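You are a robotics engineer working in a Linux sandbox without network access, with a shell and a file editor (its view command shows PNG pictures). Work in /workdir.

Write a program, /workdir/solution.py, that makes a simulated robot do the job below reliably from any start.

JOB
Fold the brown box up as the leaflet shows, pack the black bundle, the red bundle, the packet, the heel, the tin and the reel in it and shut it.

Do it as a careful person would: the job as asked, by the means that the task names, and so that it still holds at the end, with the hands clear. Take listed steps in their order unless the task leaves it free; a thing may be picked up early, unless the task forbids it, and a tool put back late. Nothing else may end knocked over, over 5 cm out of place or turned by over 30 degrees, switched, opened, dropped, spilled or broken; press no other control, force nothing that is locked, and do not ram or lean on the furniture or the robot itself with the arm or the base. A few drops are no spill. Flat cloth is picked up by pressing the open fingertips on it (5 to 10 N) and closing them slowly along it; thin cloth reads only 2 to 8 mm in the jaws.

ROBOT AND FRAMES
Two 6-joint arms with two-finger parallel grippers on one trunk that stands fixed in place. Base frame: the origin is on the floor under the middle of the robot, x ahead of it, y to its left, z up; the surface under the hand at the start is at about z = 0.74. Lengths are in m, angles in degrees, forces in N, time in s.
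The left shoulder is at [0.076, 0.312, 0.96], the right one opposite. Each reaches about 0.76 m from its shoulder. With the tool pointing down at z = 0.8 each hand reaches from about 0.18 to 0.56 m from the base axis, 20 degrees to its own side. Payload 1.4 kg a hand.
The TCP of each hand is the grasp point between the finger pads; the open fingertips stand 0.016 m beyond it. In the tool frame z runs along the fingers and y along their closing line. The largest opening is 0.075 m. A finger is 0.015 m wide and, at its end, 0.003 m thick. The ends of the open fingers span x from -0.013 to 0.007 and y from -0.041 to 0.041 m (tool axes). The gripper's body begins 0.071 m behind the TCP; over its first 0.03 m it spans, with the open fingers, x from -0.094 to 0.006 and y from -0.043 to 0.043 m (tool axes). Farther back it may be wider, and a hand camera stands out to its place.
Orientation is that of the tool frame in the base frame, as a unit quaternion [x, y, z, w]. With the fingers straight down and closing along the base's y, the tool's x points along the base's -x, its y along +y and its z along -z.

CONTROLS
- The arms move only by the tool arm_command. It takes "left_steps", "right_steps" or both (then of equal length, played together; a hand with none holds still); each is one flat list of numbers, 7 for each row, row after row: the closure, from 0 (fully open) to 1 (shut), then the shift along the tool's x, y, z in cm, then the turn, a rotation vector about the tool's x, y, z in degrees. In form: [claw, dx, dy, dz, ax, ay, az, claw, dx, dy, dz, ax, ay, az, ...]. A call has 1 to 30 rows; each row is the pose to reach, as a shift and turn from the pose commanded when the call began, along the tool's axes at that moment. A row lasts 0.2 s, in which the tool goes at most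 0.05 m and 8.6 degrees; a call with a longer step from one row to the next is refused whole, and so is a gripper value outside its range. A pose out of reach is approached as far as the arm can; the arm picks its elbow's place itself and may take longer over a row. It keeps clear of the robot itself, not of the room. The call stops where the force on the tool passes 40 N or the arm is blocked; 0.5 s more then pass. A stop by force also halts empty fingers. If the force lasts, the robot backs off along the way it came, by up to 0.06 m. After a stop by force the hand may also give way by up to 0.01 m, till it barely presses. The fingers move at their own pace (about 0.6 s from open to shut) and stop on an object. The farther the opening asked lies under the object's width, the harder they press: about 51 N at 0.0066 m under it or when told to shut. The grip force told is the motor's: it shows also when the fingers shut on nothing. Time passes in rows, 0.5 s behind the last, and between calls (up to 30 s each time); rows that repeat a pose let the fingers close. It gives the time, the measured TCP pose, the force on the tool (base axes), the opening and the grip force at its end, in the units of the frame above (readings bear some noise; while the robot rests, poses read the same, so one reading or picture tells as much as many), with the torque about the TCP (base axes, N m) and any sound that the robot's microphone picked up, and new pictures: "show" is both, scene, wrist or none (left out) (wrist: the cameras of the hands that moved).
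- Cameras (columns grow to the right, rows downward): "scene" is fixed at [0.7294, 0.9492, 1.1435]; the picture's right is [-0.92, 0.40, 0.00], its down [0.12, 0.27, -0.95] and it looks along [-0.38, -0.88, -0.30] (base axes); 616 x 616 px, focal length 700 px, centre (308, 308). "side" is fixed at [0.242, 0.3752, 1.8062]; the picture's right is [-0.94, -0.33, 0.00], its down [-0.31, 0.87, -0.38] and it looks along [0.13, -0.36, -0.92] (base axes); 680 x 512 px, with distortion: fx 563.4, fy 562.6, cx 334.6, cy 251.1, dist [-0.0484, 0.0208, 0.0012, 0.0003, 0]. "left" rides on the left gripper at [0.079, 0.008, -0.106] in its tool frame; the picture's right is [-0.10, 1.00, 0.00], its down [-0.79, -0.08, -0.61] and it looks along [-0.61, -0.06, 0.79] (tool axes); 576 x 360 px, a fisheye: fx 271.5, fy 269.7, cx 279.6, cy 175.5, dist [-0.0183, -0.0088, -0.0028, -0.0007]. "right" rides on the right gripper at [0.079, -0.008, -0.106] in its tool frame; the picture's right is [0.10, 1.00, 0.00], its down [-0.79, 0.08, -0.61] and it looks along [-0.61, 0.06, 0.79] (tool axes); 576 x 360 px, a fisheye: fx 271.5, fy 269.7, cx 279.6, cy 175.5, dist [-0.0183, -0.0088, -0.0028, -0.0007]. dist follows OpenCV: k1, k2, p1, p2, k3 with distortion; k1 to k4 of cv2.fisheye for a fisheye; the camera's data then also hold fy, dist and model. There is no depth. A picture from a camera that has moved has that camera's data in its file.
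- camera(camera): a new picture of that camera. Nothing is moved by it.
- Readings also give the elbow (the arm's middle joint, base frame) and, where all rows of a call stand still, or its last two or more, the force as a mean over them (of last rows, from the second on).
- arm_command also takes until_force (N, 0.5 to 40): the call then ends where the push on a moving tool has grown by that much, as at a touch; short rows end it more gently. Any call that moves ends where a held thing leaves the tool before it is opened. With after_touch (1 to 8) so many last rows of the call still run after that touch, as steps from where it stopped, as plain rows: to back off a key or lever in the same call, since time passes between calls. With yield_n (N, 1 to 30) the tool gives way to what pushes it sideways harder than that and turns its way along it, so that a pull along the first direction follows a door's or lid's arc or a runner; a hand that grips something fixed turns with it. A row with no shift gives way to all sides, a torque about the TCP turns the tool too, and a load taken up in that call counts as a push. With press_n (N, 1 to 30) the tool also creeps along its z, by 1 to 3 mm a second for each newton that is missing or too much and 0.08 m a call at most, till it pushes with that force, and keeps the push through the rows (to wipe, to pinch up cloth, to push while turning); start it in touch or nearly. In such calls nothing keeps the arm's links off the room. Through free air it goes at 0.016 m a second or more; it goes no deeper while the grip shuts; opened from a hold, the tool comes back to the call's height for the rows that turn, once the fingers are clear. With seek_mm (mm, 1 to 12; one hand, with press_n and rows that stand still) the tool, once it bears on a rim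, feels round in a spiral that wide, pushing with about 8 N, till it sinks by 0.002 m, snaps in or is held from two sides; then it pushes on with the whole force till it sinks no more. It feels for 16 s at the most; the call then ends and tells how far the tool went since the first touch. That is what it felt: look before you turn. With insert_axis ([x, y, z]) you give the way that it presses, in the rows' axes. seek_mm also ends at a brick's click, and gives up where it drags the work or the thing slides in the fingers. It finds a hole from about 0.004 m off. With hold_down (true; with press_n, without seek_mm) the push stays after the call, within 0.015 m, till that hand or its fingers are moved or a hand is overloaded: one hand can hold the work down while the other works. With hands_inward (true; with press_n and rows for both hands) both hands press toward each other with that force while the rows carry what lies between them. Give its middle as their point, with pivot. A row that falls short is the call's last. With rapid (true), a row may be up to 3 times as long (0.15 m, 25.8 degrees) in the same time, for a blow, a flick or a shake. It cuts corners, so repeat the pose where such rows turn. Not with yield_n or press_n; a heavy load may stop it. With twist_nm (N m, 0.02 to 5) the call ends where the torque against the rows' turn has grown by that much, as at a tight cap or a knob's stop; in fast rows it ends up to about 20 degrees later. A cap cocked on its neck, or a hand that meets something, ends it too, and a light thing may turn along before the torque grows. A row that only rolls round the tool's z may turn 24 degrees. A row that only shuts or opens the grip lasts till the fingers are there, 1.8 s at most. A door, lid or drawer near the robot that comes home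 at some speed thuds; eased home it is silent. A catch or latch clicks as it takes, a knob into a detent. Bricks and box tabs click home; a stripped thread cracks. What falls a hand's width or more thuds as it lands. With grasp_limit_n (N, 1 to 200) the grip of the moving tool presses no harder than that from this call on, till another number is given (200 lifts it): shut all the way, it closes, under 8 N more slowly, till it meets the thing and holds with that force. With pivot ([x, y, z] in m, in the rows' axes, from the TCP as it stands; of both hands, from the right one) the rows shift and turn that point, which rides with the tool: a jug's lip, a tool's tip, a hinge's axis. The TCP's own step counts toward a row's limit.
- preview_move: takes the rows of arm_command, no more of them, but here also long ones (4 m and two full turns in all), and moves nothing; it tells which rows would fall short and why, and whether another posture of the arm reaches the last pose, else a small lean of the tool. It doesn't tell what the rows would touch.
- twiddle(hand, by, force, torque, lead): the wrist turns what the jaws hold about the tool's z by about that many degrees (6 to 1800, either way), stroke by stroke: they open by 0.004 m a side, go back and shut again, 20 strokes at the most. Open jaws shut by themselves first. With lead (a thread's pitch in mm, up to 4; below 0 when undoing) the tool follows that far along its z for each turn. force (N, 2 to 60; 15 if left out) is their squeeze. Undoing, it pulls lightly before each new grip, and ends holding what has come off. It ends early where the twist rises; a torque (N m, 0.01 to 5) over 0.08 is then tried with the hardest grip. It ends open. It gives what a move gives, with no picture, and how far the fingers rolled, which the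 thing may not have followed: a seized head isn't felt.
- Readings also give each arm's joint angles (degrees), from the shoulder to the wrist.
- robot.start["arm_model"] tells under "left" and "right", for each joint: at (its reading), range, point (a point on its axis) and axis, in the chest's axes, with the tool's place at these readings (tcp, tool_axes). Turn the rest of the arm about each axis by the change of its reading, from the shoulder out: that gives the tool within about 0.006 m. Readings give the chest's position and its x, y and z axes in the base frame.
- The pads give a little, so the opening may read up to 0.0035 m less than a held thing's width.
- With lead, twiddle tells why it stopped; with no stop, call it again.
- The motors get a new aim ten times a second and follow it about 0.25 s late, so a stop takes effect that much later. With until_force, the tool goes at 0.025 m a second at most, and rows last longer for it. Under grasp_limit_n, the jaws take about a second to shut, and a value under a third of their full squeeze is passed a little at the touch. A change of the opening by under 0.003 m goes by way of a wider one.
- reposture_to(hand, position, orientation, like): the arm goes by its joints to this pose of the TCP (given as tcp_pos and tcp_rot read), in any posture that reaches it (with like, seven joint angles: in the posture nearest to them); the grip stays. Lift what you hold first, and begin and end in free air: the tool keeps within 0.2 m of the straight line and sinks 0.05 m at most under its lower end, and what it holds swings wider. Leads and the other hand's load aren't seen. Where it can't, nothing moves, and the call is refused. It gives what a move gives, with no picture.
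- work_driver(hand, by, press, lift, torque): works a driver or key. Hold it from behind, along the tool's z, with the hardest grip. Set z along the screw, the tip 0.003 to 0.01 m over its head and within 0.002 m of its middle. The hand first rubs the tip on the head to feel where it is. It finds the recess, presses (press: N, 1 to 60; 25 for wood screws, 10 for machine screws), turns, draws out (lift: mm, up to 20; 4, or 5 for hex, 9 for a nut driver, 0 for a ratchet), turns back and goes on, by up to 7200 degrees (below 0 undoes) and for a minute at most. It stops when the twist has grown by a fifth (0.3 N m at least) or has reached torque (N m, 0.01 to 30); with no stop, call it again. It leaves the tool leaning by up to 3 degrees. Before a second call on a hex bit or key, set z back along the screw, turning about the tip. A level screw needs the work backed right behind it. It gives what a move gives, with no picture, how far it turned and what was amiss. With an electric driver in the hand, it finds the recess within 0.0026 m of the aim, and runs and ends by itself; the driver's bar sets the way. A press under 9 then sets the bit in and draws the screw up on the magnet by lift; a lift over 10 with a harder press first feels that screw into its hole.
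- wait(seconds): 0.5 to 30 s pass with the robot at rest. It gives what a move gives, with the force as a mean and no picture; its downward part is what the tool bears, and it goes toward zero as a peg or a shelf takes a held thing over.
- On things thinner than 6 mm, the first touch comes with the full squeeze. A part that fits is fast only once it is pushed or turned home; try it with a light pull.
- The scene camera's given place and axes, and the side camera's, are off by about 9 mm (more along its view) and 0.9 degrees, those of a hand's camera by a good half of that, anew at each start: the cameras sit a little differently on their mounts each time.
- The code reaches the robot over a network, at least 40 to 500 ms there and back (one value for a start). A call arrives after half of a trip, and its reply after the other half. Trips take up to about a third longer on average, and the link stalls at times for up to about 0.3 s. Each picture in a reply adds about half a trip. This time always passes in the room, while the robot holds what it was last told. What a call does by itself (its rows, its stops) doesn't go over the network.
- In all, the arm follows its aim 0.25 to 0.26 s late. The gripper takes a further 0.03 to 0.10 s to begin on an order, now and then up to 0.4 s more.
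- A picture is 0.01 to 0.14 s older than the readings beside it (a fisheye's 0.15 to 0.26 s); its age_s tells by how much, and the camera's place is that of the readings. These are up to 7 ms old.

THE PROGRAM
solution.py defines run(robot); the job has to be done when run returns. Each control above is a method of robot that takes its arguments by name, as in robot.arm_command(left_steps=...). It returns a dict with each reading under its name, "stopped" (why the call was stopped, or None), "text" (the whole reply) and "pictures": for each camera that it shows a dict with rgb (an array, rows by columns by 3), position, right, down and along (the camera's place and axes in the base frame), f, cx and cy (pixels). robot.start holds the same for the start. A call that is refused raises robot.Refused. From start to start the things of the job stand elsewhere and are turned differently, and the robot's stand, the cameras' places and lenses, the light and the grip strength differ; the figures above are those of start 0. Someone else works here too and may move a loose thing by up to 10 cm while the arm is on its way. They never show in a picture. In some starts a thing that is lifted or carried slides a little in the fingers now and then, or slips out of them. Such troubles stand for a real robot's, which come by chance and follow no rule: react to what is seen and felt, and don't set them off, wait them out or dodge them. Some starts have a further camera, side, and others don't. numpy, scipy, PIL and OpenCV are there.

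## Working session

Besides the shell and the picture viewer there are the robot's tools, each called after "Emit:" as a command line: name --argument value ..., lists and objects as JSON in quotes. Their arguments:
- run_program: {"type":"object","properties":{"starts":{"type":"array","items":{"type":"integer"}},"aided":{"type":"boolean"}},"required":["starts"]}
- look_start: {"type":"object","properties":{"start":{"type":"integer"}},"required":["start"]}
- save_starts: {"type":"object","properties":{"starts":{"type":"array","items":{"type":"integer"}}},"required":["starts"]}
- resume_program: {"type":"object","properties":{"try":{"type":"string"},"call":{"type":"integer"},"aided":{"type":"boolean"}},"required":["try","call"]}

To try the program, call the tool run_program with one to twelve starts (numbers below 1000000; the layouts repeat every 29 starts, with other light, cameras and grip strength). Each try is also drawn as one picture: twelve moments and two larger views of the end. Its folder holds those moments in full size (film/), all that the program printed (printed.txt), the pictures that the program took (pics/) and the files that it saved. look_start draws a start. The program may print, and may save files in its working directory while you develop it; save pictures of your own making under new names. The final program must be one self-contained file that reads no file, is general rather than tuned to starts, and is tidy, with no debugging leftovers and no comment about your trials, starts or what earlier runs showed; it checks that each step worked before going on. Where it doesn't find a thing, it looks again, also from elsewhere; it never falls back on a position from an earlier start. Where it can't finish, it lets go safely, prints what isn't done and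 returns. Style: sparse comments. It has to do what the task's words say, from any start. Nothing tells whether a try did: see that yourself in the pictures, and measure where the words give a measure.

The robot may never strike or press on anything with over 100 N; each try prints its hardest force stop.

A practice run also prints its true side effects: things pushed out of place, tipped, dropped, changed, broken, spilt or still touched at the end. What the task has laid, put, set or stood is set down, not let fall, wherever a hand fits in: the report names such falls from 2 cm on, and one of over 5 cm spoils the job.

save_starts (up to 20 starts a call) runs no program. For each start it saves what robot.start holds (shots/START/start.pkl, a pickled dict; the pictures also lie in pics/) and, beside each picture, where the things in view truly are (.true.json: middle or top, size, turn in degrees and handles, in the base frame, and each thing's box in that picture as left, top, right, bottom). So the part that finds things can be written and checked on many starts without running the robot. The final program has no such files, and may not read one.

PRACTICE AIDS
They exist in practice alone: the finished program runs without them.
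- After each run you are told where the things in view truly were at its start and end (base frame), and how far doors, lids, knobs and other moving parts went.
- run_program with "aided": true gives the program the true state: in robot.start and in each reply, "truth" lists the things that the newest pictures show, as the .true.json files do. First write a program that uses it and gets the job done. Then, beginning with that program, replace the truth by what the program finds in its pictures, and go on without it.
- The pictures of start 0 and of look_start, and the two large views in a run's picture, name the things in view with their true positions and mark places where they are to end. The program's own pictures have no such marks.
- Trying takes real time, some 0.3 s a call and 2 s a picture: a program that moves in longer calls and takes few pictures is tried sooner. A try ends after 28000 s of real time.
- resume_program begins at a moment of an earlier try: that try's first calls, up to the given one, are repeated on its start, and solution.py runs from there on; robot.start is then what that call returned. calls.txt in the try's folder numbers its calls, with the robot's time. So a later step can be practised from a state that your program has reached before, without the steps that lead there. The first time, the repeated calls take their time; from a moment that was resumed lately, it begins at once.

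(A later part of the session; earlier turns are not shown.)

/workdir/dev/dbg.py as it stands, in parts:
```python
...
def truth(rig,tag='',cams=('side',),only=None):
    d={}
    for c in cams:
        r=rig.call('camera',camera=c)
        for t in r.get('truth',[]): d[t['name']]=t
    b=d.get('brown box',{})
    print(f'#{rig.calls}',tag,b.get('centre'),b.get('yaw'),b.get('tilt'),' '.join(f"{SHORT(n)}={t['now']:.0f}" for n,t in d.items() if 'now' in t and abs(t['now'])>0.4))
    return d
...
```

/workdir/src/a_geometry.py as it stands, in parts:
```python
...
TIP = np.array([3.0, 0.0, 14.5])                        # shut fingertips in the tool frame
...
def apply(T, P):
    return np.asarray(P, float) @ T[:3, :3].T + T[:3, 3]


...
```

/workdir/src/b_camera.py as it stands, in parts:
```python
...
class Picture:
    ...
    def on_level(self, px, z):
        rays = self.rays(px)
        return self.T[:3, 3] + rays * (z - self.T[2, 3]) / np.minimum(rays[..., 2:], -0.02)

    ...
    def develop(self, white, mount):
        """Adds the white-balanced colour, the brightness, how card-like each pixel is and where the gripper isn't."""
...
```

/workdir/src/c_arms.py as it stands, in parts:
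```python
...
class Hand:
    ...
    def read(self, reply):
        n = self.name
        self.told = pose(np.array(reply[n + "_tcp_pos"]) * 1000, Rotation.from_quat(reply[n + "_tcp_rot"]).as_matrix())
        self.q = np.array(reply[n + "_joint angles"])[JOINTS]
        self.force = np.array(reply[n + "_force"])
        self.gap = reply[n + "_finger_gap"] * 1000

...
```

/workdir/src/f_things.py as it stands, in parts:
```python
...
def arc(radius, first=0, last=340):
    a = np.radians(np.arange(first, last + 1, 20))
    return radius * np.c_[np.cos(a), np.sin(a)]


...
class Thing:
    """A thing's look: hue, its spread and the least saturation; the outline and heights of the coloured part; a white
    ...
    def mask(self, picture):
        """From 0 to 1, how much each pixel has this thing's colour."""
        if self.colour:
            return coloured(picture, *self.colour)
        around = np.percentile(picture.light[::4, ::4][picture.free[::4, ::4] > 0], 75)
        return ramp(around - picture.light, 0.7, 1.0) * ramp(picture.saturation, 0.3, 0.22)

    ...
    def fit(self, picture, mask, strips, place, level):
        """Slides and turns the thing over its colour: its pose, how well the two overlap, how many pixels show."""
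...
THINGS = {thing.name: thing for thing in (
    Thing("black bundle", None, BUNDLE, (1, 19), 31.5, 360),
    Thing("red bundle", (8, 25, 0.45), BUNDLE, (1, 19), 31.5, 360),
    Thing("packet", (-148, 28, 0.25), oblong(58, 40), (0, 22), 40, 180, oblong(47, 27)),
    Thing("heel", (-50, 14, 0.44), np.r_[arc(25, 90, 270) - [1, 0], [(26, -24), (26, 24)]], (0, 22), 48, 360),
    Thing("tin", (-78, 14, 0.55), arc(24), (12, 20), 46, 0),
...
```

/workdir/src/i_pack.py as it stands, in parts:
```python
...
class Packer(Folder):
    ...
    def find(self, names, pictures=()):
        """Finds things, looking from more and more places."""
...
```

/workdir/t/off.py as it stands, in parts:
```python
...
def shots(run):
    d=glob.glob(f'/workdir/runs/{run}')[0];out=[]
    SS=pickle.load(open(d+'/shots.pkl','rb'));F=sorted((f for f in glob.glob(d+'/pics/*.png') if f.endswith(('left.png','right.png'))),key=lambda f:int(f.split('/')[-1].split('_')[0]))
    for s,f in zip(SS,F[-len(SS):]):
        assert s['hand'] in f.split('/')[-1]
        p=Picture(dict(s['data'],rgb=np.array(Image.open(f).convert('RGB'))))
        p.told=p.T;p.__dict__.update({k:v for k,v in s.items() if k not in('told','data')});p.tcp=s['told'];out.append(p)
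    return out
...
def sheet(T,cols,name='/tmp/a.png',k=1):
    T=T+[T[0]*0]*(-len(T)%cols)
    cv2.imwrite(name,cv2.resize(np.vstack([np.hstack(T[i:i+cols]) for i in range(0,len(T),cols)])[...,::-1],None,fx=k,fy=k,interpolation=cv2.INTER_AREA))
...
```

Emit:
run_program --starts '[0,2,7,11,23]' --aided true

```text
start 0: the program ran to its end; ended at 281 s after 152 calls; force stops 0; side effects: fb box is still touched; fb box left back ear is still touched; picture: runs/076_start0/film.png
truly, at the start (base frame, m): brown box middle [0.304, 0.002, 0.741], turned -93.0 degrees; black bundle middle [0.366, 0.256, 0.75], turned 17.0 degrees; brown box inside top [0.306, 0.002, 0.743], turned -93.0 degrees; red bundle middle [0.257, -0.262, 0.75], turned -96.0 degrees; packet middle [0.507, 0.242, 0.751], turned 58.0 degrees; heel middle [0.569, -0.205, 0.751], turned -49.0 degrees; tin middle [0.361, -0.246, 0.75], turned -85.0 degrees; reel middle [0.651, 0.275, 0.755], turned 37.0 degrees; brown box right side middle [0.298, -0.129, 0.741], turned to 0.0 degrees (shut 90.0, open 0.0); brown box right front ear middle [0.193, -0.124, 0.741], turned to -0.0 degrees (shut 90.0, open 0.0); brown box right back ear middle [0.401, -0.134, 0.741], turned to 0.0 degrees (shut 90.0, open 0.0); brown box front wall middle [0.201, 0.007, 0.741], turned to -0.0 degrees (shut 90.0, open 0.0); brown box back wall middle [0.408, -0.003, 0.741], turned to -0.0 degrees (shut 90.0, open 0.0); brown box wall top middle [0.173, 0.008, 0.741], turned to -0.0 degrees (shut 90.0, open 0.0); brown box right lid wing middle [0.504, -0.129, 0.741], turned to 0.0 degrees (shut 90.0, open 0.0); brown box inner wall middle [0.145, 0.009, 0.741], turned to -0.0 degrees (shut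 90.0, open 0.0)
truly, at the end (base frame, m): brown box middle [0.346, 0.021, 0.742], turned -93.0 degrees; black bundle middle [0.369, 0.287, 0.75], turned 90.0 degrees; brown box inside top [0.348, 0.021, 0.743], turned -93.0 degrees; red bundle middle [0.257, -0.262, 0.75], turned -96.0 degrees; packet middle [0.489, 0.242, 0.751], turned 69.0 degrees; heel middle [0.499, -0.218, 0.751], turned -48.0 degrees; tin middle [0.361, -0.246, 0.75], turned -85.0 degrees; reel middle [0.567, 0.267, 0.755], turned -24.0 degrees; brown box left back ear middle [0.457, 0.146, 0.744], turned to 0.8 degrees (shut 90.0, open 0.0); brown box right side middle [0.338, -0.11, 0.742], turned to 0.4 degrees (shut 90.0, open 0.0); brown box left side middle [0.354, 0.152, 0.743], turned to 1.3 degrees (shut 90.0, open 0.0); brown box front wall middle [0.242, 0.027, 0.742], turned to 0.1 degrees (shut 90.0, open 0.0); brown box left lid wing middle [0.558, 0.13, 0.743], turned to 0.1 degrees (shut 90.0, open 0.0); brown box back wall middle [0.45, 0.015, 0.742], turned to 0.0 degrees (shut 90.0, open 0.0); brown box right front ear middle [0.234, -0.104, 0.742], turned to 0.1 degrees (shut 90.0, open 0.0); brown box wall top middle [0.215, 0.029, 0.742], turned to -0.0 degrees (shut 90.0, open 0.0)
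truly, parts that move: brown box right side turns from 90 (shut) to 0 (open) degrees: 0 at the start, 0 to 0.4 on the way, 0.4 at the end; brown box right front ear turns from 90 (shut) to 0 (open) degrees: -0 at the start, -0 to 0.1 on the way, 0.1 at the end; brown box right back ear turns from 90 (shut) to 0 (open) degrees: 0 at the start, 0 to 0.1 on the way, 0.1 at the end; brown box front wall turns from 90 (shut) to 0 (open) degrees: -0 at the start, -0 to 0.3 on the way, 0.1 at the end; brown box back wall turns from 90 (shut) to 0 (open) degrees: -0 at the start, -0.1 to 0.1 on the way, 0 at the end; brown box wall top turns from 90 (shut) to 0 (open) degrees: -0 at the start, -0 to -0 on the way, -0 at the end; brown box right lid wing turns from 90 (shut) to 0 (open) degrees: 0 at the start, 0 to 0 on the way, 0 at the end; brown box inner wall turns from 90 (shut) to 0 (open) degrees: -0 at the start, -0 to -0 on the way, -0 at the end
#74 look calibrate lr n160 s0.85 box err [0, 0, 0] -0 
#82 pick left black bundle g32.3/74.9 (304,2) y-3 t0 
#89 look prepare lr n156 s0.85 box err [1, 1, 0] 0 
#93 look slide_blank lr n84 s1.00 box err [-3, -1, 0] -0 
#101 slide_blank  g0.0/0.1 (346,23) y-3 t0 
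#112 look prepare lr n185 s1.00 box err [0, 0, 0] -1 
#118 drag right heel g75.1/0.0 (346,23) y-3 t0 
#125 drag left reel g0.2/74.3 (346,23) y-3 t0 
#128 look prepare lr n186 s1.00 box err [2, 0, 0] -1 
home [355.   23.7] middle 23.74349852417351 edge 121.28164676507129 {'black bundle': [20.0, 264.0], 'red bundle': [-94.0, -290.0], 'packet': [157.0, 217.0], 'heel': [139.0, -250.0], 'tin': [11.0, -276.0], 'reel': [145.0, 256.0]}
== saved a at call 128 t None
#130 look pinch_ear l n43 s0.98 box err [-1, 3, 0] -1 
#132 look pinch_ear l n42 s0.93 box err [1, 2, 0] -1 
   STOP 137 ['left'] stopped in row 3 (left hand): the held thing left the tool; the commanded pose is now the measured one
#140 look pinch_ear l n43 s0.98 box err [2, 2, 0] 0 
#142 look pinch_ear l n43 s0.96 box err [0, 2, 0] -0 
#149 pinch_ear left g42.3/74.3 (344,17) y-3 t0 
   STOP 152 ['right'] right hand out of reach, approached as far as the arm can: row 3 (row 3: the arm would meet the robot's body; short by 0.005 m and 1.0 degrees)
OOPS Stopped("right hand out of reach, approached as far as the arm can: row 3 (row 3: the arm would meet the robot's body; short by 0.005 m and 1.0 degrees)") ['side_up:1134', 'hold:1051', 'go:1014', 'move:461', '_send2:1684', 'send:487']
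calls 152 pics 62 real 305 cpu 43 start 02:12:11

start 2: the program ran to its end; ended at 380 s after 204 calls; force stops 0; side effects: none; picture: runs/076_start2/film.png
truly, at the start (base frame, m): brown box middle [0.409, 0.034, 0.741], turned -59.0 degrees; black bundle middle [0.325, 0.266, 0.75], turned -65.0 degrees; brown box inside top [0.41, 0.035, 0.743], turned -59.0 degrees; red bundle middle [0.308, -0.223, 0.75], turned -178.0 degrees; packet middle [0.697, 0.256, 0.751], turned -81.0 degrees; heel middle [0.626, -0.196, 0.751], turned 1.0 degrees; tin middle [0.503, -0.239, 0.75], turned -160.0 degrees; reel middle [0.445, 0.285, 0.755], turned 174.0 degrees; brown box left back ear middle [0.431, 0.2, 0.741], turned to 0.0 degrees (shut 90.0, open 0.0); brown box left side middle [0.342, 0.147, 0.741], turned to 0.0 degrees (shut 90.0, open 0.0); brown box left lid wing middle [0.524, 0.243, 0.741], turned to 0.0 degrees (shut 90.0, open 0.0); brown box left front ear middle [0.252, 0.094, 0.741], turned to -0.0 degrees (shut 90.0, open 0.0); brown box back wall middle [0.498, 0.087, 0.741], turned to -0.0 degrees (shut 90.0, open 0.0); yellow duster middle [0.373, -0.576, 0.74]; brown box lid middle [0.583, 0.137, 0.741], turned to 0.0 degrees (shut 90.0, open 0.0); brown box front wall middle [0.32, -0.018, 0.741], turned to -0.0 degrees (shut 90.0, open 0.0)
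truly, at the end (base frame, m): brown box middle [0.38, 0.024, 0.741], turned -70.0 degrees; black bundle middle [0.325, 0.266, 0.75], turned -65.0 degrees; brown box inside top [0.381, 0.024, 0.743], turned -70.0 degrees; red bundle middle [0.308, -0.223, 0.75], turned -178.0 degrees; packet middle [0.697, 0.256, 0.751], turned -81.0 degrees; heel middle [0.626, -0.196, 0.751], turned 1.0 degrees; tin middle [0.503, -0.239, 0.75], turned -160.0 degrees; reel middle [0.491, 0.288, 0.755], turned -168.0 degrees; brown box left side middle [0.335, 0.147, 0.742], turned to 0.1 degrees (shut 90.0, open 0.0); brown box left back ear middle [0.432, 0.182, 0.742], turned to 0.1 degrees (shut 90.0, open 0.0); brown box right front ear middle [0.326, -0.135, 0.742], turned to 0.0 degrees (shut 90.0, open 0.0); brown box left front ear middle [0.237, 0.111, 0.742], turned to 0.0 degrees (shut 90.0, open 0.0); brown box right side middle [0.424, -0.1, 0.742], turned to 0.0 degrees (shut 90.0, open 0.0); brown box left lid wing middle [0.532, 0.207, 0.742], turned to 0.0 degrees (shut 90.0, open 0.0); brown box back wall middle [0.477, 0.059, 0.742], turned to 0.0 degrees (shut 90.0, open 0.0); brown box wall top middle [0.256, -0.021, 0.742], turned to -0.0 degrees (shut 90.0, open 0.0)
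truly, parts that move: brown box left back ear turns from 90 (shut) to 0 (open) degrees: 0 at the start, 0 to 0.1 on the way, 0.1 at the end; brown box left side turns from 90 (shut) to 0 (open) degrees: 0 at the start, 0 to 0.1 on the way, 0.1 at the end; brown box left lid wing turns from 90 (shut) to 0 (open) degrees: 0 at the start, 0 to 0 on the way, 0 at the end; brown box left front ear turns from 90 (shut) to 0 (open) degrees: -0 at the start, -0 to -0 on the way, 0 at the end; brown box back wall turns from 90 (shut) to 0 (open) degrees: -0 at the start, -0 to -0 on the way, 0 at the end; brown box lid turns from 90 (shut) to 0 (open) degrees: 0 at the start, 0 to 0 on the way, -0 at the end; brown box front wall turns from 90 (shut) to 0 (open) degrees: -0 at the start, -0 to -0 on the way, 0 at the end; brown box right front ear turns from 90 (shut) to 0 (open) degrees: -0 at the start, -0 to -0 on the way, 0 at the end
#74 look calibrate lr n176 s0.98 box err [0, 0, 0] -0 
#80 pick left reel g32.6/74.7 (409,34) y31 t0 
#87 look prepare lr n176 s0.98 box err [0, 1, 0] 0 
#91 look slide_blank lr n85 s0.98 box err [3, 0, 0] 0 
#99 slide_blank  g0.0/0.0 (390,29) y25 t0 
#110 look prepare lr n182 s0.99 box err [-1, -1, 0] 0 
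#112 look prepare lr n183 s0.98 box err [-1, 0, 0] 0 
#116 look slide_blank lr n84 s0.98 box err [0, -1, 0] 0 
#122 slide_blank  g0.0/0.0 (387,27) y23 t0 
#133 look prepare lr n182 s0.98 box err [-1, -1, 0] 1 
#135 look prepare lr n180 s0.98 box err [-2, -1, 0] 1 
#139 look slide_blank lr n85 s0.99 box err [-1, -1, 0] 1 
#145 slide_blank  g0.0/0.0 (384,25) y22 t0 
#156 look prepare lr n179 s0.98 box err [-2, -1, 0] 0 
#158 look prepare lr n179 s0.98 box err [-2, 0, 0] 0 
#162 look slide_blank lr n86 s0.99 box err [-1, 0, 0] 0 
#168 slide_blank  g0.0/0.0 (382,24) y21 t0 
#179 look prepare lr n179 s0.98 box err [-1, -1, 0] -0 
#181 look prepare lr n181 s0.98 box err [-2, 0, 0] -0 
#185 look slide_blank lr n86 s0.99 box err [-1, 0, 0] 0 
#193 slide_blank  g0.0/0.0 (380,24) y20 t0 
#204 look prepare lr n183 s0.99 box err [-2, -1, 0] 0 
OOPS Failed('the blank could not be put in place') ['run:1747', 'prepare:1649']
calls 204 pics 101 real 447 cpu 76 start 02:12:08

start 7: the program ran to its end; ended at 237 s after 158 calls; force stops 0; side effects: none; picture: runs/076_start7/film.png
truly, at the start (base frame, m): brown box middle [0.41, -0.048, 0.741], turned -116.0 degrees; black bundle middle [0.661, 0.072, 0.75], turned -74.0 degrees; brown box inside top [0.412, -0.049, 0.743], turned -116.0 degrees; red bundle middle [0.295, -0.308, 0.75], turned -157.0 degrees; packet middle [0.394, 0.188, 0.751], turned -21.0 degrees; heel middle [0.389, -0.306, 0.751], turned -108.0 degrees; tin middle [0.665, -0.325, 0.75], turned 37.0 degrees; reel middle [0.206, 0.162, 0.755], turned -60.0 degrees; brown box inner wall middle [0.267, 0.02, 0.741], turned to -0.0 degrees (shut 90.0, open 0.0); brown box right side middle [0.353, -0.167, 0.741], turned to 0.0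 degrees (shut 90.0, open 0.0); brown box wall top middle [0.291, 0.008, 0.741], turned to -0.0 degrees (shut 90.0, open 0.0); brown box front wall middle [0.316, -0.004, 0.741], turned to -0.0 degrees (shut 90.0, open 0.0); brown box right back ear middle [0.447, -0.211, 0.741], turned to 0.0 degrees (shut 90.0, open 0.0); brown box right front ear middle [0.259, -0.121, 0.741], turned to -0.0 degrees (shut 90.0, open 0.0); brown box left front ear middle [0.372, 0.115, 0.741], turned to -0.0 degrees (shut 90.0, open 0.0); brown box left side middle [0.467, 0.07, 0.741], turned to 0.0 degrees (shut 90.0, open 0.0)
truly, at the end (base frame, m): brown box middle [0.41, -0.048, 0.741], turned -116.0 degrees; black bundle middle [0.661, 0.072, 0.75], turned -74.0 degrees; brown box inside top [0.412, -0.049, 0.743], turned -116.0 degrees; red bundle middle [0.295, -0.308, 0.75], turned -157.0 degrees; packet middle [0.455, 0.192, 0.751], turned 0.0 degrees; heel middle [0.389, -0.306, 0.751], turned -108.0 degrees; tin middle [0.665, -0.325, 0.75], turned 37.0 degrees; reel middle [0.206, 0.162, 0.755], turned -60.0 degrees; brown box inner wall middle [0.267, 0.02, 0.741], turned to -0.0 degrees (shut 90.0, open 0.0); brown box left front ear middle [0.372, 0.115, 0.741], turned to -0.0 degrees (shut 90.0, open 0.0); brown box wall top middle [0.291, 0.008, 0.741], turned to -0.0 degrees (shut 90.0, open 0.0); brown box front wall middle [0.316, -0.004, 0.741], turned to -0.0 degrees (shut 90.0, open 0.0); brown box right side middle [0.353, -0.167, 0.741], turned to 0.0 degrees (shut 90.0, open 0.0); brown box right back ear middle [0.447, -0.211, 0.741], turned to 0.0 degrees (shut 90.0, open 0.0); brown box left side middle [0.467, 0.07, 0.741], turned to 0.0 degrees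 (shut 90.0, open 0.0); brown box right front ear middle [0.259, -0.121, 0.741], turned to -0.0 degrees (shut 90.0, open 0.0)
truly, parts that move: brown box inner wall turns from 90 (shut) to 0 (open) degrees: -0 at the start, -0 to -0 on the way, -0 at the end; brown box right side turns from 90 (shut) to 0 (open) degrees: 0 at the start, 0 to 0 on the way, 0 at the end; brown box wall top turns from 90 (shut) to 0 (open) degrees: -0 at the start, -0 to -0 on the way, -0 at the end; brown box front wall turns from 90 (shut) to 0 (open) degrees: -0 at the start, -0 to -0 on the way, -0 at the end; brown box right back ear turns from 90 (shut) to 0 (open) degrees: 0 at the start, 0 to 0 on the way, 0 at the end; brown box right front ear turns from 90 (shut) to 0 (open) degrees: -0 at the start, -0 to -0 on the way, -0 at the end; brown box left front ear turns from 90 (shut) to 0 (open) degrees: -0 at the start, -0 to -0 on the way, -0 at the end; brown box left side turns from 90 (shut) to 0 (open) degrees: 0 at the start, 0 to 0 on the way, 0 at the end
#74 look calibrate lr n173 s0.99 box err [0, 0, 0] 0 
#80 pick left packet g39.6/74.8 (410,-48) y-26 t0 
#86 drag left reel g0.1/74.8 (410,-48) y-26 t0 
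#98 drag left reel g0.0/74.8 (410,-48) y-26 t0 
#110 drag left reel g0.0/74.8 (410,-48) y-26 t0 
#122 drag left reel g0.1/74.8 (410,-48) y-26 t0 
#134 drag left reel g0.1/74.8 (410,-48) y-26 t0 
#146 drag left reel g0.0/74.8 (410,-48) y-26 t0 
#158 drag left reel g0.1/74.8 (410,-48) y-26 t0 
OOPS Failed('the reel could not be moved') ['run:1747', 'prepare:1641', 'clear_away:1630', 'bring:1556']
calls 158 pics 84 real 285 cpu 36 start 02:12:09

start 11: the program ran to its end; ended at 363 s after 196 calls; force stops 0; side effects: fb box is still touched; fb box left back ear is still touched; picture: runs/076_start11/film.png
truly, at the start (base frame, m): brown box middle [0.445, -0.01, 0.741], turned -90.0 degrees; black bundle middle [0.456, 0.185, 0.75], turned -95.0 degrees; brown box inside top [0.446, -0.01, 0.743], turned -90.0 degrees; red bundle middle [0.347, -0.236, 0.75], turned -147.0 degrees; packet middle [0.728, 0.161, 0.751], turned -18.0 degrees; heel middle [0.566, -0.228, 0.751], turned -13.0 degrees; tin middle [0.74, -0.229, 0.75], turned 52.0 degrees; reel middle [0.549, 0.257, 0.755], turned -16.0 degrees; yellow duster middle [0.423, -0.627, 0.74]; brown box right front ear middle [0.339, -0.14, 0.741], turned to -0.0 degrees (shut 90.0, open 0.0); brown box left front ear middle [0.34, 0.122, 0.741], turned to -0.0 degrees (shut 90.0, open 0.0)
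truly, at the end (base frame, m): brown box middle [0.367, -0.025, 0.741], turned -90.0 degrees; black bundle middle [0.391, 0.197, 0.75], turned -88.0 degrees; brown box inside top [0.369, -0.025, 0.743], turned -90.0 degrees; red bundle middle [0.323, -0.235, 0.75], turned -96.0 degrees; packet middle [0.728, 0.161, 0.751], turned -18.0 degrees; heel middle [0.401, -0.244, 0.751], turned -16.0 degrees; tin middle [0.74, -0.229, 0.75], turned 52.0 degrees; reel middle [0.411, 0.286, 0.755], turned -15.0 degrees; brown box left back ear middle [0.47, 0.106, 0.742], turned to 0.2 degrees (shut 90.0, open 0.0); brown box right side middle [0.367, -0.156, 0.742], turned to 0.7 degrees (shut 90.0, open 0.0); brown box left side middle [0.367, 0.106, 0.742], turned to 0.9 degrees (shut 90.0, open 0.0); brown box front wall middle [0.263, -0.025, 0.742], turned to 0.4 degrees (shut 90.0, open 0.0); brown box left lid wing middle [0.573, 0.096, 0.742], turned to 0.1 degrees (shut 90.0, open 0.0); brown box back wall middle [0.471, -0.025, 0.742], turned to 0.5 degrees (shut 90.0, open 0.0); brown box wall top middle [0.235, -0.025, 0.742], turned to -0.0 degrees (shut 90.0, open 0.0); brown box right front ear middle [0.262, -0.156, 0.742], turned to 0.4 degrees (shut 90.0, open 0.0)
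truly, parts that move: brown box right front ear turns from 90 (shut) to 0 (open) degrees: -0 at the start, -0 to 0.4 on the way, 0.4 at the end; brown box left front ear turns from 90 (shut) to 0 (open) degrees: -0 at the start, -0 to -0 on the way, -0 at the end; brown box right side turns from 90 (shut) to 0 (open) degrees: 0 at the start, 0 to 0.7 on the way, 0.7 at the end; brown box left side turns from 90 (shut) to 0 (open) degrees: 0 at the start, -0.9 to 0.9 on the way, 0.9 at the end; brown box wall top turns from 90 (shut) to 0 (open) degrees: -0 at the start, -0 to -0 on the way, -0 at the end; brown box inner wall turns from 90 (shut) to 0 (open) degrees: -0 at the start, -0 to -0 on the way, -0 at the end; brown box front wall turns from 90 (shut) to 0 (open) degrees: -0 at the start, -0 to 0.4 on the way, 0.4 at the end; brown box right back ear turns from 90 (shut) to 0 (open) degrees: 0 at the start, 0 to 0.1 on the way, 0.1 at the end
#74 look calibrate lr n182 s1.00 box err [0, 0, 0] 0 
#80 pick right red bundle g74.9/32.1 (445,-10) y0 t0 
#91 pick left black bundle g32.3/74.7 (445,-10) y0 t0 
#98 look prepare lr n178 s0.99 box err [0, -1, 0] 0 
#102 look slide_blank lr n94 s0.95 box err [-1, -1, 0] -0 
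#110 slide_blank  g0.1/0.2 (376,-19) y0 t0 
#121 look prepare lr n184 s1.00 box err [-2, -1, 0] 0 
#127 pick right red bundle g75.1/32.1 (376,-19) y0 t0 
#134 look prepare lr n186 s1.00 box err [0, -1, 0] 0 
#138 look slide_blank lr n87 s0.97 box err [0, -1, 0] 0 
#146 slide_blank  g0.0/0.0 (361,-21) y-1 t0 
#157 look prepare lr n183 s1.00 box err [-1, -1, 0] 1 
#163 drag right heel g75.2/0.1 (361,-21) y-1 t0 
#169 drag right tin g75.2/0.1 (361,-21) y-1 t0 
#176 drag left packet g0.0/75.2 (361,-21) y-1 t0 
#178 drag left reel g0.0/75.2 (361,-21) y-1 t0 
#182 look prepare lr n185 s1.00 box err [0, -1, 0] 1 
home [359.1 -16.2] middle -16.215556284819147 edge 264.1066185921992 {'black bundle': [128.0, 207.0], 'red bundle': [17.0, -217.0], 'packet': [134.0, 237.0], 'heel': [136.0, -219.0], 'tin': [138.0, -231.0], 'reel': [46.0, 310.0]}
== saved a at call 182 t None
#184 look pinch_ear l n43 s0.98 box err [-1, 2, 0] 0 
#186 look pinch_ear l n43 s0.98 box err [1, 1, 0] 1 
#193 pinch_ear left g42.0/75.2 (365,-25) y0 t0 
   STOP 196 ['right'] stopped in row 3 (left hand): the held thing left the tool; the commanded pose is now the measured one
OOPS Stopped('stopped in row 3 (left hand): the held thing left the tool; the commanded pose is now the measured one') ['side_up:1134', 'hold:1051', 'go:1014', 'move:461', '_send2:1684', 'send:487']
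calls 196 pics 75 real 380 cpu 57 start 02:12:37

start 23: the program ran to its end; ended at 686 s after 331 calls; force stops 0; side effects: fb box inner is still touched; fb box right side is still touched; picture: runs/076_start23/film.png
truly, at the start (base frame, m): brown box middle [0.429, -0.105, 0.741], turned -91.0 degrees; black bundle middle [0.298, 0.128, 0.75], turned 73.0 degrees; brown box inside top [0.431, -0.105, 0.743], turned -91.0 degrees; red bundle middle [0.415, -0.344, 0.75], turned -152.0 degrees; packet middle [0.61, 0.076, 0.751], turned -44.0 degrees; heel middle [0.277, -0.389, 0.751], turned -169.0 degrees; tin middle [0.661, -0.352, 0.75], turned 41.0 degrees; reel middle [0.472, 0.095, 0.755], turned 97.0 degrees; brown box right front ear middle [0.322, -0.233, 0.741], turned to -0.0 degrees (shut 90.0, open 0.0); brown box right side middle [0.427, -0.236, 0.741], turned to 0.0 degrees (shut 90.0, open 0.0); brown box right back ear middle [0.53, -0.238, 0.741], turned to 0.0 degrees (shut 90.0, open 0.0); brown box front wall middle [0.326, -0.103, 0.741], turned to -0.0 degrees (shut 90.0, open 0.0); brown box wall top middle [0.298, -0.102, 0.741], turned to -0.0 degrees (shut 90.0, open 0.0); brown box inner wall middle [0.27, -0.101, 0.741], turned to -0.0 degrees (shut 90.0, open 0.0); brown box back wall middle [0.533, -0.107, 0.741], turned to -0.0 degrees (shut 90.0, open 0.0); brown box right lid wing middle [0.632, -0.23, 0.741], turned to 0.0 degrees (shut 90.0, open 0.0)
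truly, at the end (base frame, m): brown box middle [0.358, -0.024, 0.741], turned -94.0 degrees; black bundle middle [0.28, 0.174, 0.75], turned 90.0 degrees; brown box inside top [0.36, -0.024, 0.743], turned -94.0 degrees; red bundle middle [0.415, -0.344, 0.75], turned -152.0 degrees; packet middle [0.48, 0.172, 0.751], turned -69.0 degrees; heel middle [0.277, -0.389, 0.751], turned -169.0 degrees; tin middle [0.492, -0.33, 0.75], turned 43.0 degrees; reel middle [0.444, 0.162, 0.755], turned -174.0 degrees; brown box wall top middle [0.283, -0.019, 0.791], turned to 82.4 degrees (shut 90.0, open 0.0); brown box inner wall middle [0.31, -0.021, 0.789], turned to 12.5 degrees (shut 90.0, open 0.0); brown box right side middle [0.351, -0.131, 0.766], turned to 88.6 degrees (shut 90.0, open 0.0); brown box front wall middle [0.279, -0.019, 0.766], turned to 90.9 degrees (shut 90.0, open 0.0); brown box right back ear middle [0.429, -0.109, 0.767], turned to 89.1 degrees (shut 90.0, open 0.0); brown box left front ear middle [0.306, 0.063, 0.765], turned to 129.9 degrees (shut 90.0, open 0.0); brown box right front ear middle [0.282, -0.098, 0.767], turned to 99.6 degrees (shut 90.0, open 0.0); brown box left side middle [0.365, 0.081, 0.766], turned to 91.6 degrees (shut 90.0, open 0.0)
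truly, parts that move: brown box right front ear turns from 90 (shut) to 0 (open) degrees: -0 at the start, -2.5 to 148.3 on the way, 99.6 at the end; brown box right side turns from 90 (shut) to 0 (open) degrees: 0 at the start, -0.2 to 135.7 on the way, 88.6 at the end; brown box right back ear turns from 90 (shut) to 0 (open) degrees: 0 at the start, -2.5 to 166 on the way, 89.1 at the end; brown box front wall turns from 90 (shut) to 0 (open) degrees: -0 at the start, -0 to 91 on the way, 90.9 at the end; brown box wall top turns from 90 (shut) to 0 (open) degrees: -0 at the start, -0 to 82.4 on the way, 82.4 at the end; brown box inner wall turns from 90 (shut) to 0 (open) degrees: -0 at the start, -0 to 13.1 on the way, 12.5 at the end; brown box back wall turns from 90 (shut) to 0 (open) degrees: -0 at the start, -0.5 to 11.5 on the way, 0.2 at the end; brown box right lid wing turns from 90 (shut) to 0 (open) degrees: 0 at the start, 0 to 0.2 on the way, 0.2 at the end
}
== saved a at call 159 t None
#161 look pinch_ear l n43 s0.98 box err [-3, 2, 0] 0 
#163 look pinch_ear l n42 s0.93 box err [-1, 3, 0] 1 
#171 look pinch_ear l n43 s0.98 box err [0, 1, 0] 1 
#173 look pinch_ear l n44 s0.96 box err [-1, 2, 0] 0 
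#181 look pinch_ear l n43 s0.98 box err [0, 1, 0] -1 
#183 look pinch_ear l n43 s0.96 box err [-1, 2, 0] -1 
   STOP 188 ['left'] stopped in row 3 (left hand): the held thing left the tool; the commanded pose is now the measured one
#190 pinch_ear left g42.6/74.7 (346,-50) y-2 t0 
#197 look side_up lr n64 s0.94 box err [-2, -1, 0] 0 Lside=19(-1)
#202 push_over left left side g0.0/0.2 (350,-45) y-1 t0 Lside=72
#208 look run lr n180 s0.99 box err [-2, -1, 0] -0 Lside=72(-0)
#210 look pinch_ear r n43 s0.98 box err [-5, -3, 0] 0 
#212 look pinch_ear r n42 s0.98 box err [-2, -2, 0] 0 
#219 pinch_ear right g74.6/42.5 (351,-43) y-1 t0 
#226 look side_up lr n59 s0.94 box err [-2, 1, 0] -0 Rside=19(-0)
#231 push_over right right side g0.1/0.0 (353,-47) y-1 t0 Rside=73 Lside=72
#237 look run lr n192 s0.98 box err [-1, -1, 0] -0 Rside=73(+0)
#243 look ear_in lr n99 s0.87 box err [-5, 1, 0] 1 
#249 push_over right right front ear g0.0/0.3 (354,-48) y-2 t0 Rfear=81 Rside=67
#253 look ear_in lr n64 s0.89 box err [-5, 1, 0] 1 Rside=67(+0)
#258 push_over right right back ear g0.0/0.3 (354,-48) y-2 t0 Rbear=100 Rside=66 Lside=72
#264 look run lr n186 s0.98 box err [0, -2, 0] 1 Rside=66(+1) Rfear=81(+2) Rbear=90(+1)
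#270 look ear_in lr n126 s0.89 box err [-2, -2, 0] 1 
#275 push_over left left front ear g0.0/0.1 (354,-48) y-2 t0 Lfear=82 Rbear=90 Lside=65
#279 look ear_in lr n74 s0.93 box err [-2, -2, 0] 1 Lside=65(+0) Rbear=90(+4)
#284 push_over left left back ear g0.0/0.1 (354,-48) y-2 t0 Lbear=100 Rbear=90 Lside=64 Rside=66
#290 look run lr n181 s0.99 box err [-1, -1, 0] 1 Lside=64(-2) Lfear=79(+0) Lbear=93(+0)
== saved c at call 290 t None
#293 look take_wall lr n139 s0.91 box err [0, -2, 0] 1 
#295 take_wall right g74.7/2.2 (353,-43) y-1 t0 Rbear=90 Rfear=81
#305 raise_front left g0.1/2.2 (352,-27) y-2 t0 inner=3 top=4 Rbear=89 front=78 Lfear=84 Rfear=88
#308 look front_up lr n66 s0.92 box err [-1, -2, 0] 1 Lfear=84(-5) Rfear=89(-12)
#331 !! roll_front the inner wall does not pass the ears (358,-24) y-4 t0 top=82 inner=12 Rside=89 front=91 Rbear=89 Lfear=130 Rfear=100 Lside=92
OOPS Failed('the inner wall does not pass the ears') ['run:1751', 'front_up:1293', 'roll_front:1268']
calls 331 pics 102 real 680 cpu 70 start 02:12:09
```

```bash
cd /workdir && sed -i "s/^LOUD = .*/LOUD = 'OFFLINE' in globals()/" t/dbg.py && sed -i '1s/^/OFFLINE=1\n/' t/off.py
cat > /tmp/v.py <<'E'
exec(open('/workdir/t/off.py').read())
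T=[]
for run,calls in (('076_start7',(86,)),('076_start11',(165,166,171,172,173)),('076_start2',(91,))):
  P=shots(run)
  for p in P:
    if p.call in calls: T.append(p.rgb);print(run,p.call,p.hand,apply(p.hands[p.hand][0],TIP))
sheet(T[:4],2)
E
python3 /tmp/v.py
```

```text
076_start7 86 left [200.  160.5 805.3]
076_start11 165 right [ 756.  -216.3  800.1]
076_start11 172 left [732.7 176.2 798.3]
076_start2 91 right [462.  -30.2 780.8]
```

View /tmp/a.png

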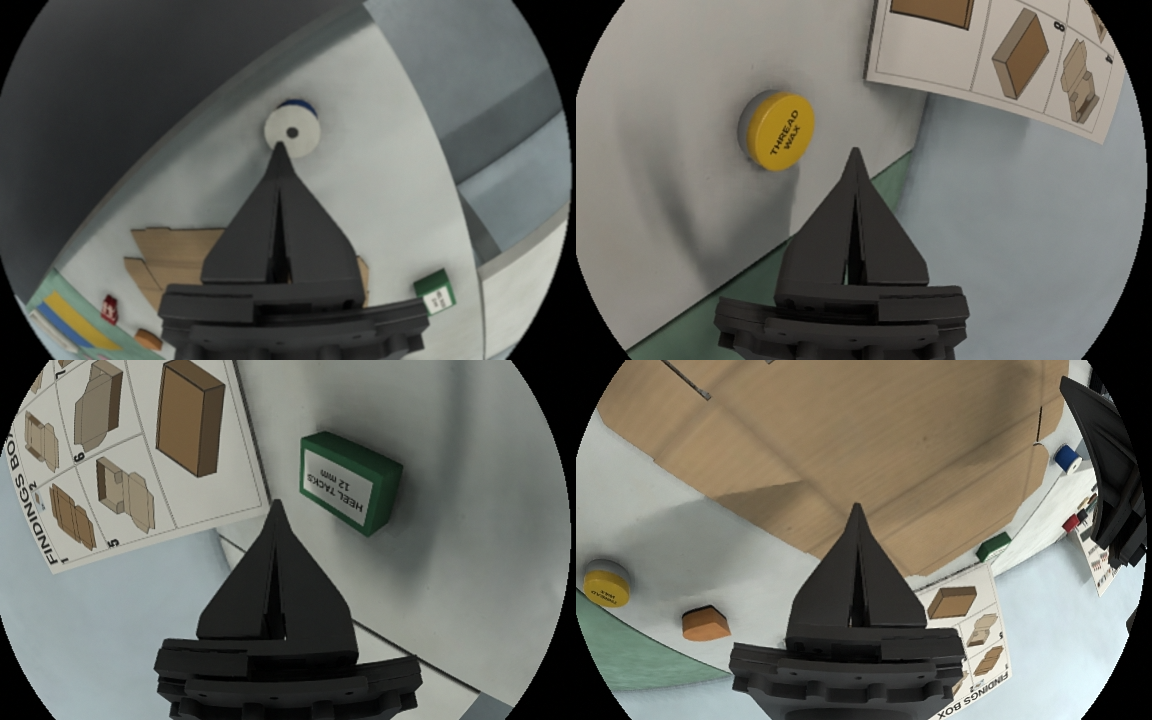

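```bash
cd /workdir && cat > /tmp/v.py <<'E'
exec(open('/workdir/t/off.py').read())
P=shots('076_start11');c=[q for q in P if hasattr(q,'cal')][0].cal
for p in P:
    if 158<=p.call<=178:
        p.develop(c[p.hand][2],c[p.hand][0])
        n={'right':'tin' if p.call>163 else 'heel','left':'packet' if p.call<177 else 'reel'}[p.hand]
        print(p.call,p.hand,n,p.truth.get(n,{}).get('centre'),'tip',apply(p.hands[p.hand][0],TIP),'raw',apply(p.tcp,TIP),p.q)
        for lv in (725,740,755,770): print('    ',lv,[(f[0][:2,3],round(float(f[1]),2)) for f in THINGS[n].find(p,lambda x:x[0]>450,lv)])
print(c['right'][1])
E
python3 /tmp/v.py; sed -n 163,170p runs/076_start11/calls.txt | cut -c1-150
```

```text
159 right heel [0.566, -0.228, 0.751] tip [ 580.3 -215.8  799.8] raw [ 572.3 -226.   796.7] [ 2.2 49.7 74.4 41.8 87.6 83.9]
     725 [(array([ 577.7, -228.3]), 0.95)]
     740 [(array([ 574.4, -223.1]), 0.89)]
     755 [(array([ 573.2, -219.3]), 0.79)]
     770 [(array([ 570.2, -215.4]), 0.69)]
165 right tin [0.74, -0.229, 0.75] tip [ 756.  -216.3  800.1] raw [ 751.9 -228.7  793.6] [ 0.5 69.2 60.4 -3.  84.1 86.3]
     725 [(array([ 756.5, -224. ]), 0.86)]
     740 [(array([ 745.7, -217.3]), 0.93)]
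     755 [(array([ 734.8, -210. ]), 0.73)]
     770 [(array([ 724.3, -203.1]), 0.55)]
172 left packet [0.728, 0.161, 0.751] tip [732.7 176.2 798.3] raw [732.6 161.  803.4] [ 6.6 65.4 65.3 -3.9 85.6 87.4]
     725 [(array([736.3, 183.7]), 0.66)]
     740 [(array([727.3, 177.2]), 0.89)]
     755 [(array([717.3, 169. ]), 0.61)]
     770 [(array([704.7, 176.2]), 0.52)]
178 left reel [0.411, 0.286, 0.755] tip [548.2 267.2 806.6] raw [552.1 255.9 807.6] [-0.8 47.3 75.  47.6 88.7 82.7]
     725 []
     740 []
     755 []
     770 []
[ 1.2  0.5 -0.5 -1.7  1.2  1.6 -0.5 -0.8 -0.6 -0.  -0.5  0.1  0.3  0.  -0.2  0.1  0.1 -0.  -0.2  0.3  0.  -0.1 -0.  -0.2  0.3  0.3  0.5]
163 286.7 s arm_command
164 290.6 s arm_command
165 290.9 s camera
166 292.0 s arm_command
167 294.1 s arm_command
168 299.0 s arm_command
169 300.8 s arm_command
170 307.7 s arm_command
```

```bash
cd /workdir && cat > /tmp/v.py <<'E'
exec(open('/workdir/t/off.py').read())
P=shots('076_start7');c=[q for q in P if hasattr(q,'cal')][0].cal;t=THINGS['reel']
for p in P:
    if p.call in (86,98):
        p.develop(c[p.hand][2],c[p.hand][0]);m=t.mask(p);print((m[80:170,250:330]>.5).sum(),p.on_level(np.array([292.,132]),770))
        for hs,r in (((2,28,30),17.5),((2,28,30),18.5),((0,28,30),17.5)):
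            u=Thing("reel", (137, 28, 0.35), arc(16), hs, 33, 0, arc(r))
            f=u.fit(p,m,m*0,np.array([190,160.]),740);print(f[0][:2,3],f[1:])
        print(t.find(p,lambda x:True))
E
python3 /tmp/v.py
```

```text
104 [204.  161.4 770. ]
[203.  161.5] (np.float32(0.46448323), np.float32(216.88774))
[190. 184.] (np.float32(0.0), np.float32(0.0))
[203.  161.5] (np.float32(0.42973495), np.float32(234.62059))
[]
100 [205.7 163.9 770. ]
[202.5 161. ] (np.float32(0.44131646), np.float32(228.3737))
[190. 184.] (np.float32(0.0), np.float32(0.0))
[202. 161.] (np.float32(0.40197325), np.float32(248.38495))
[]
```

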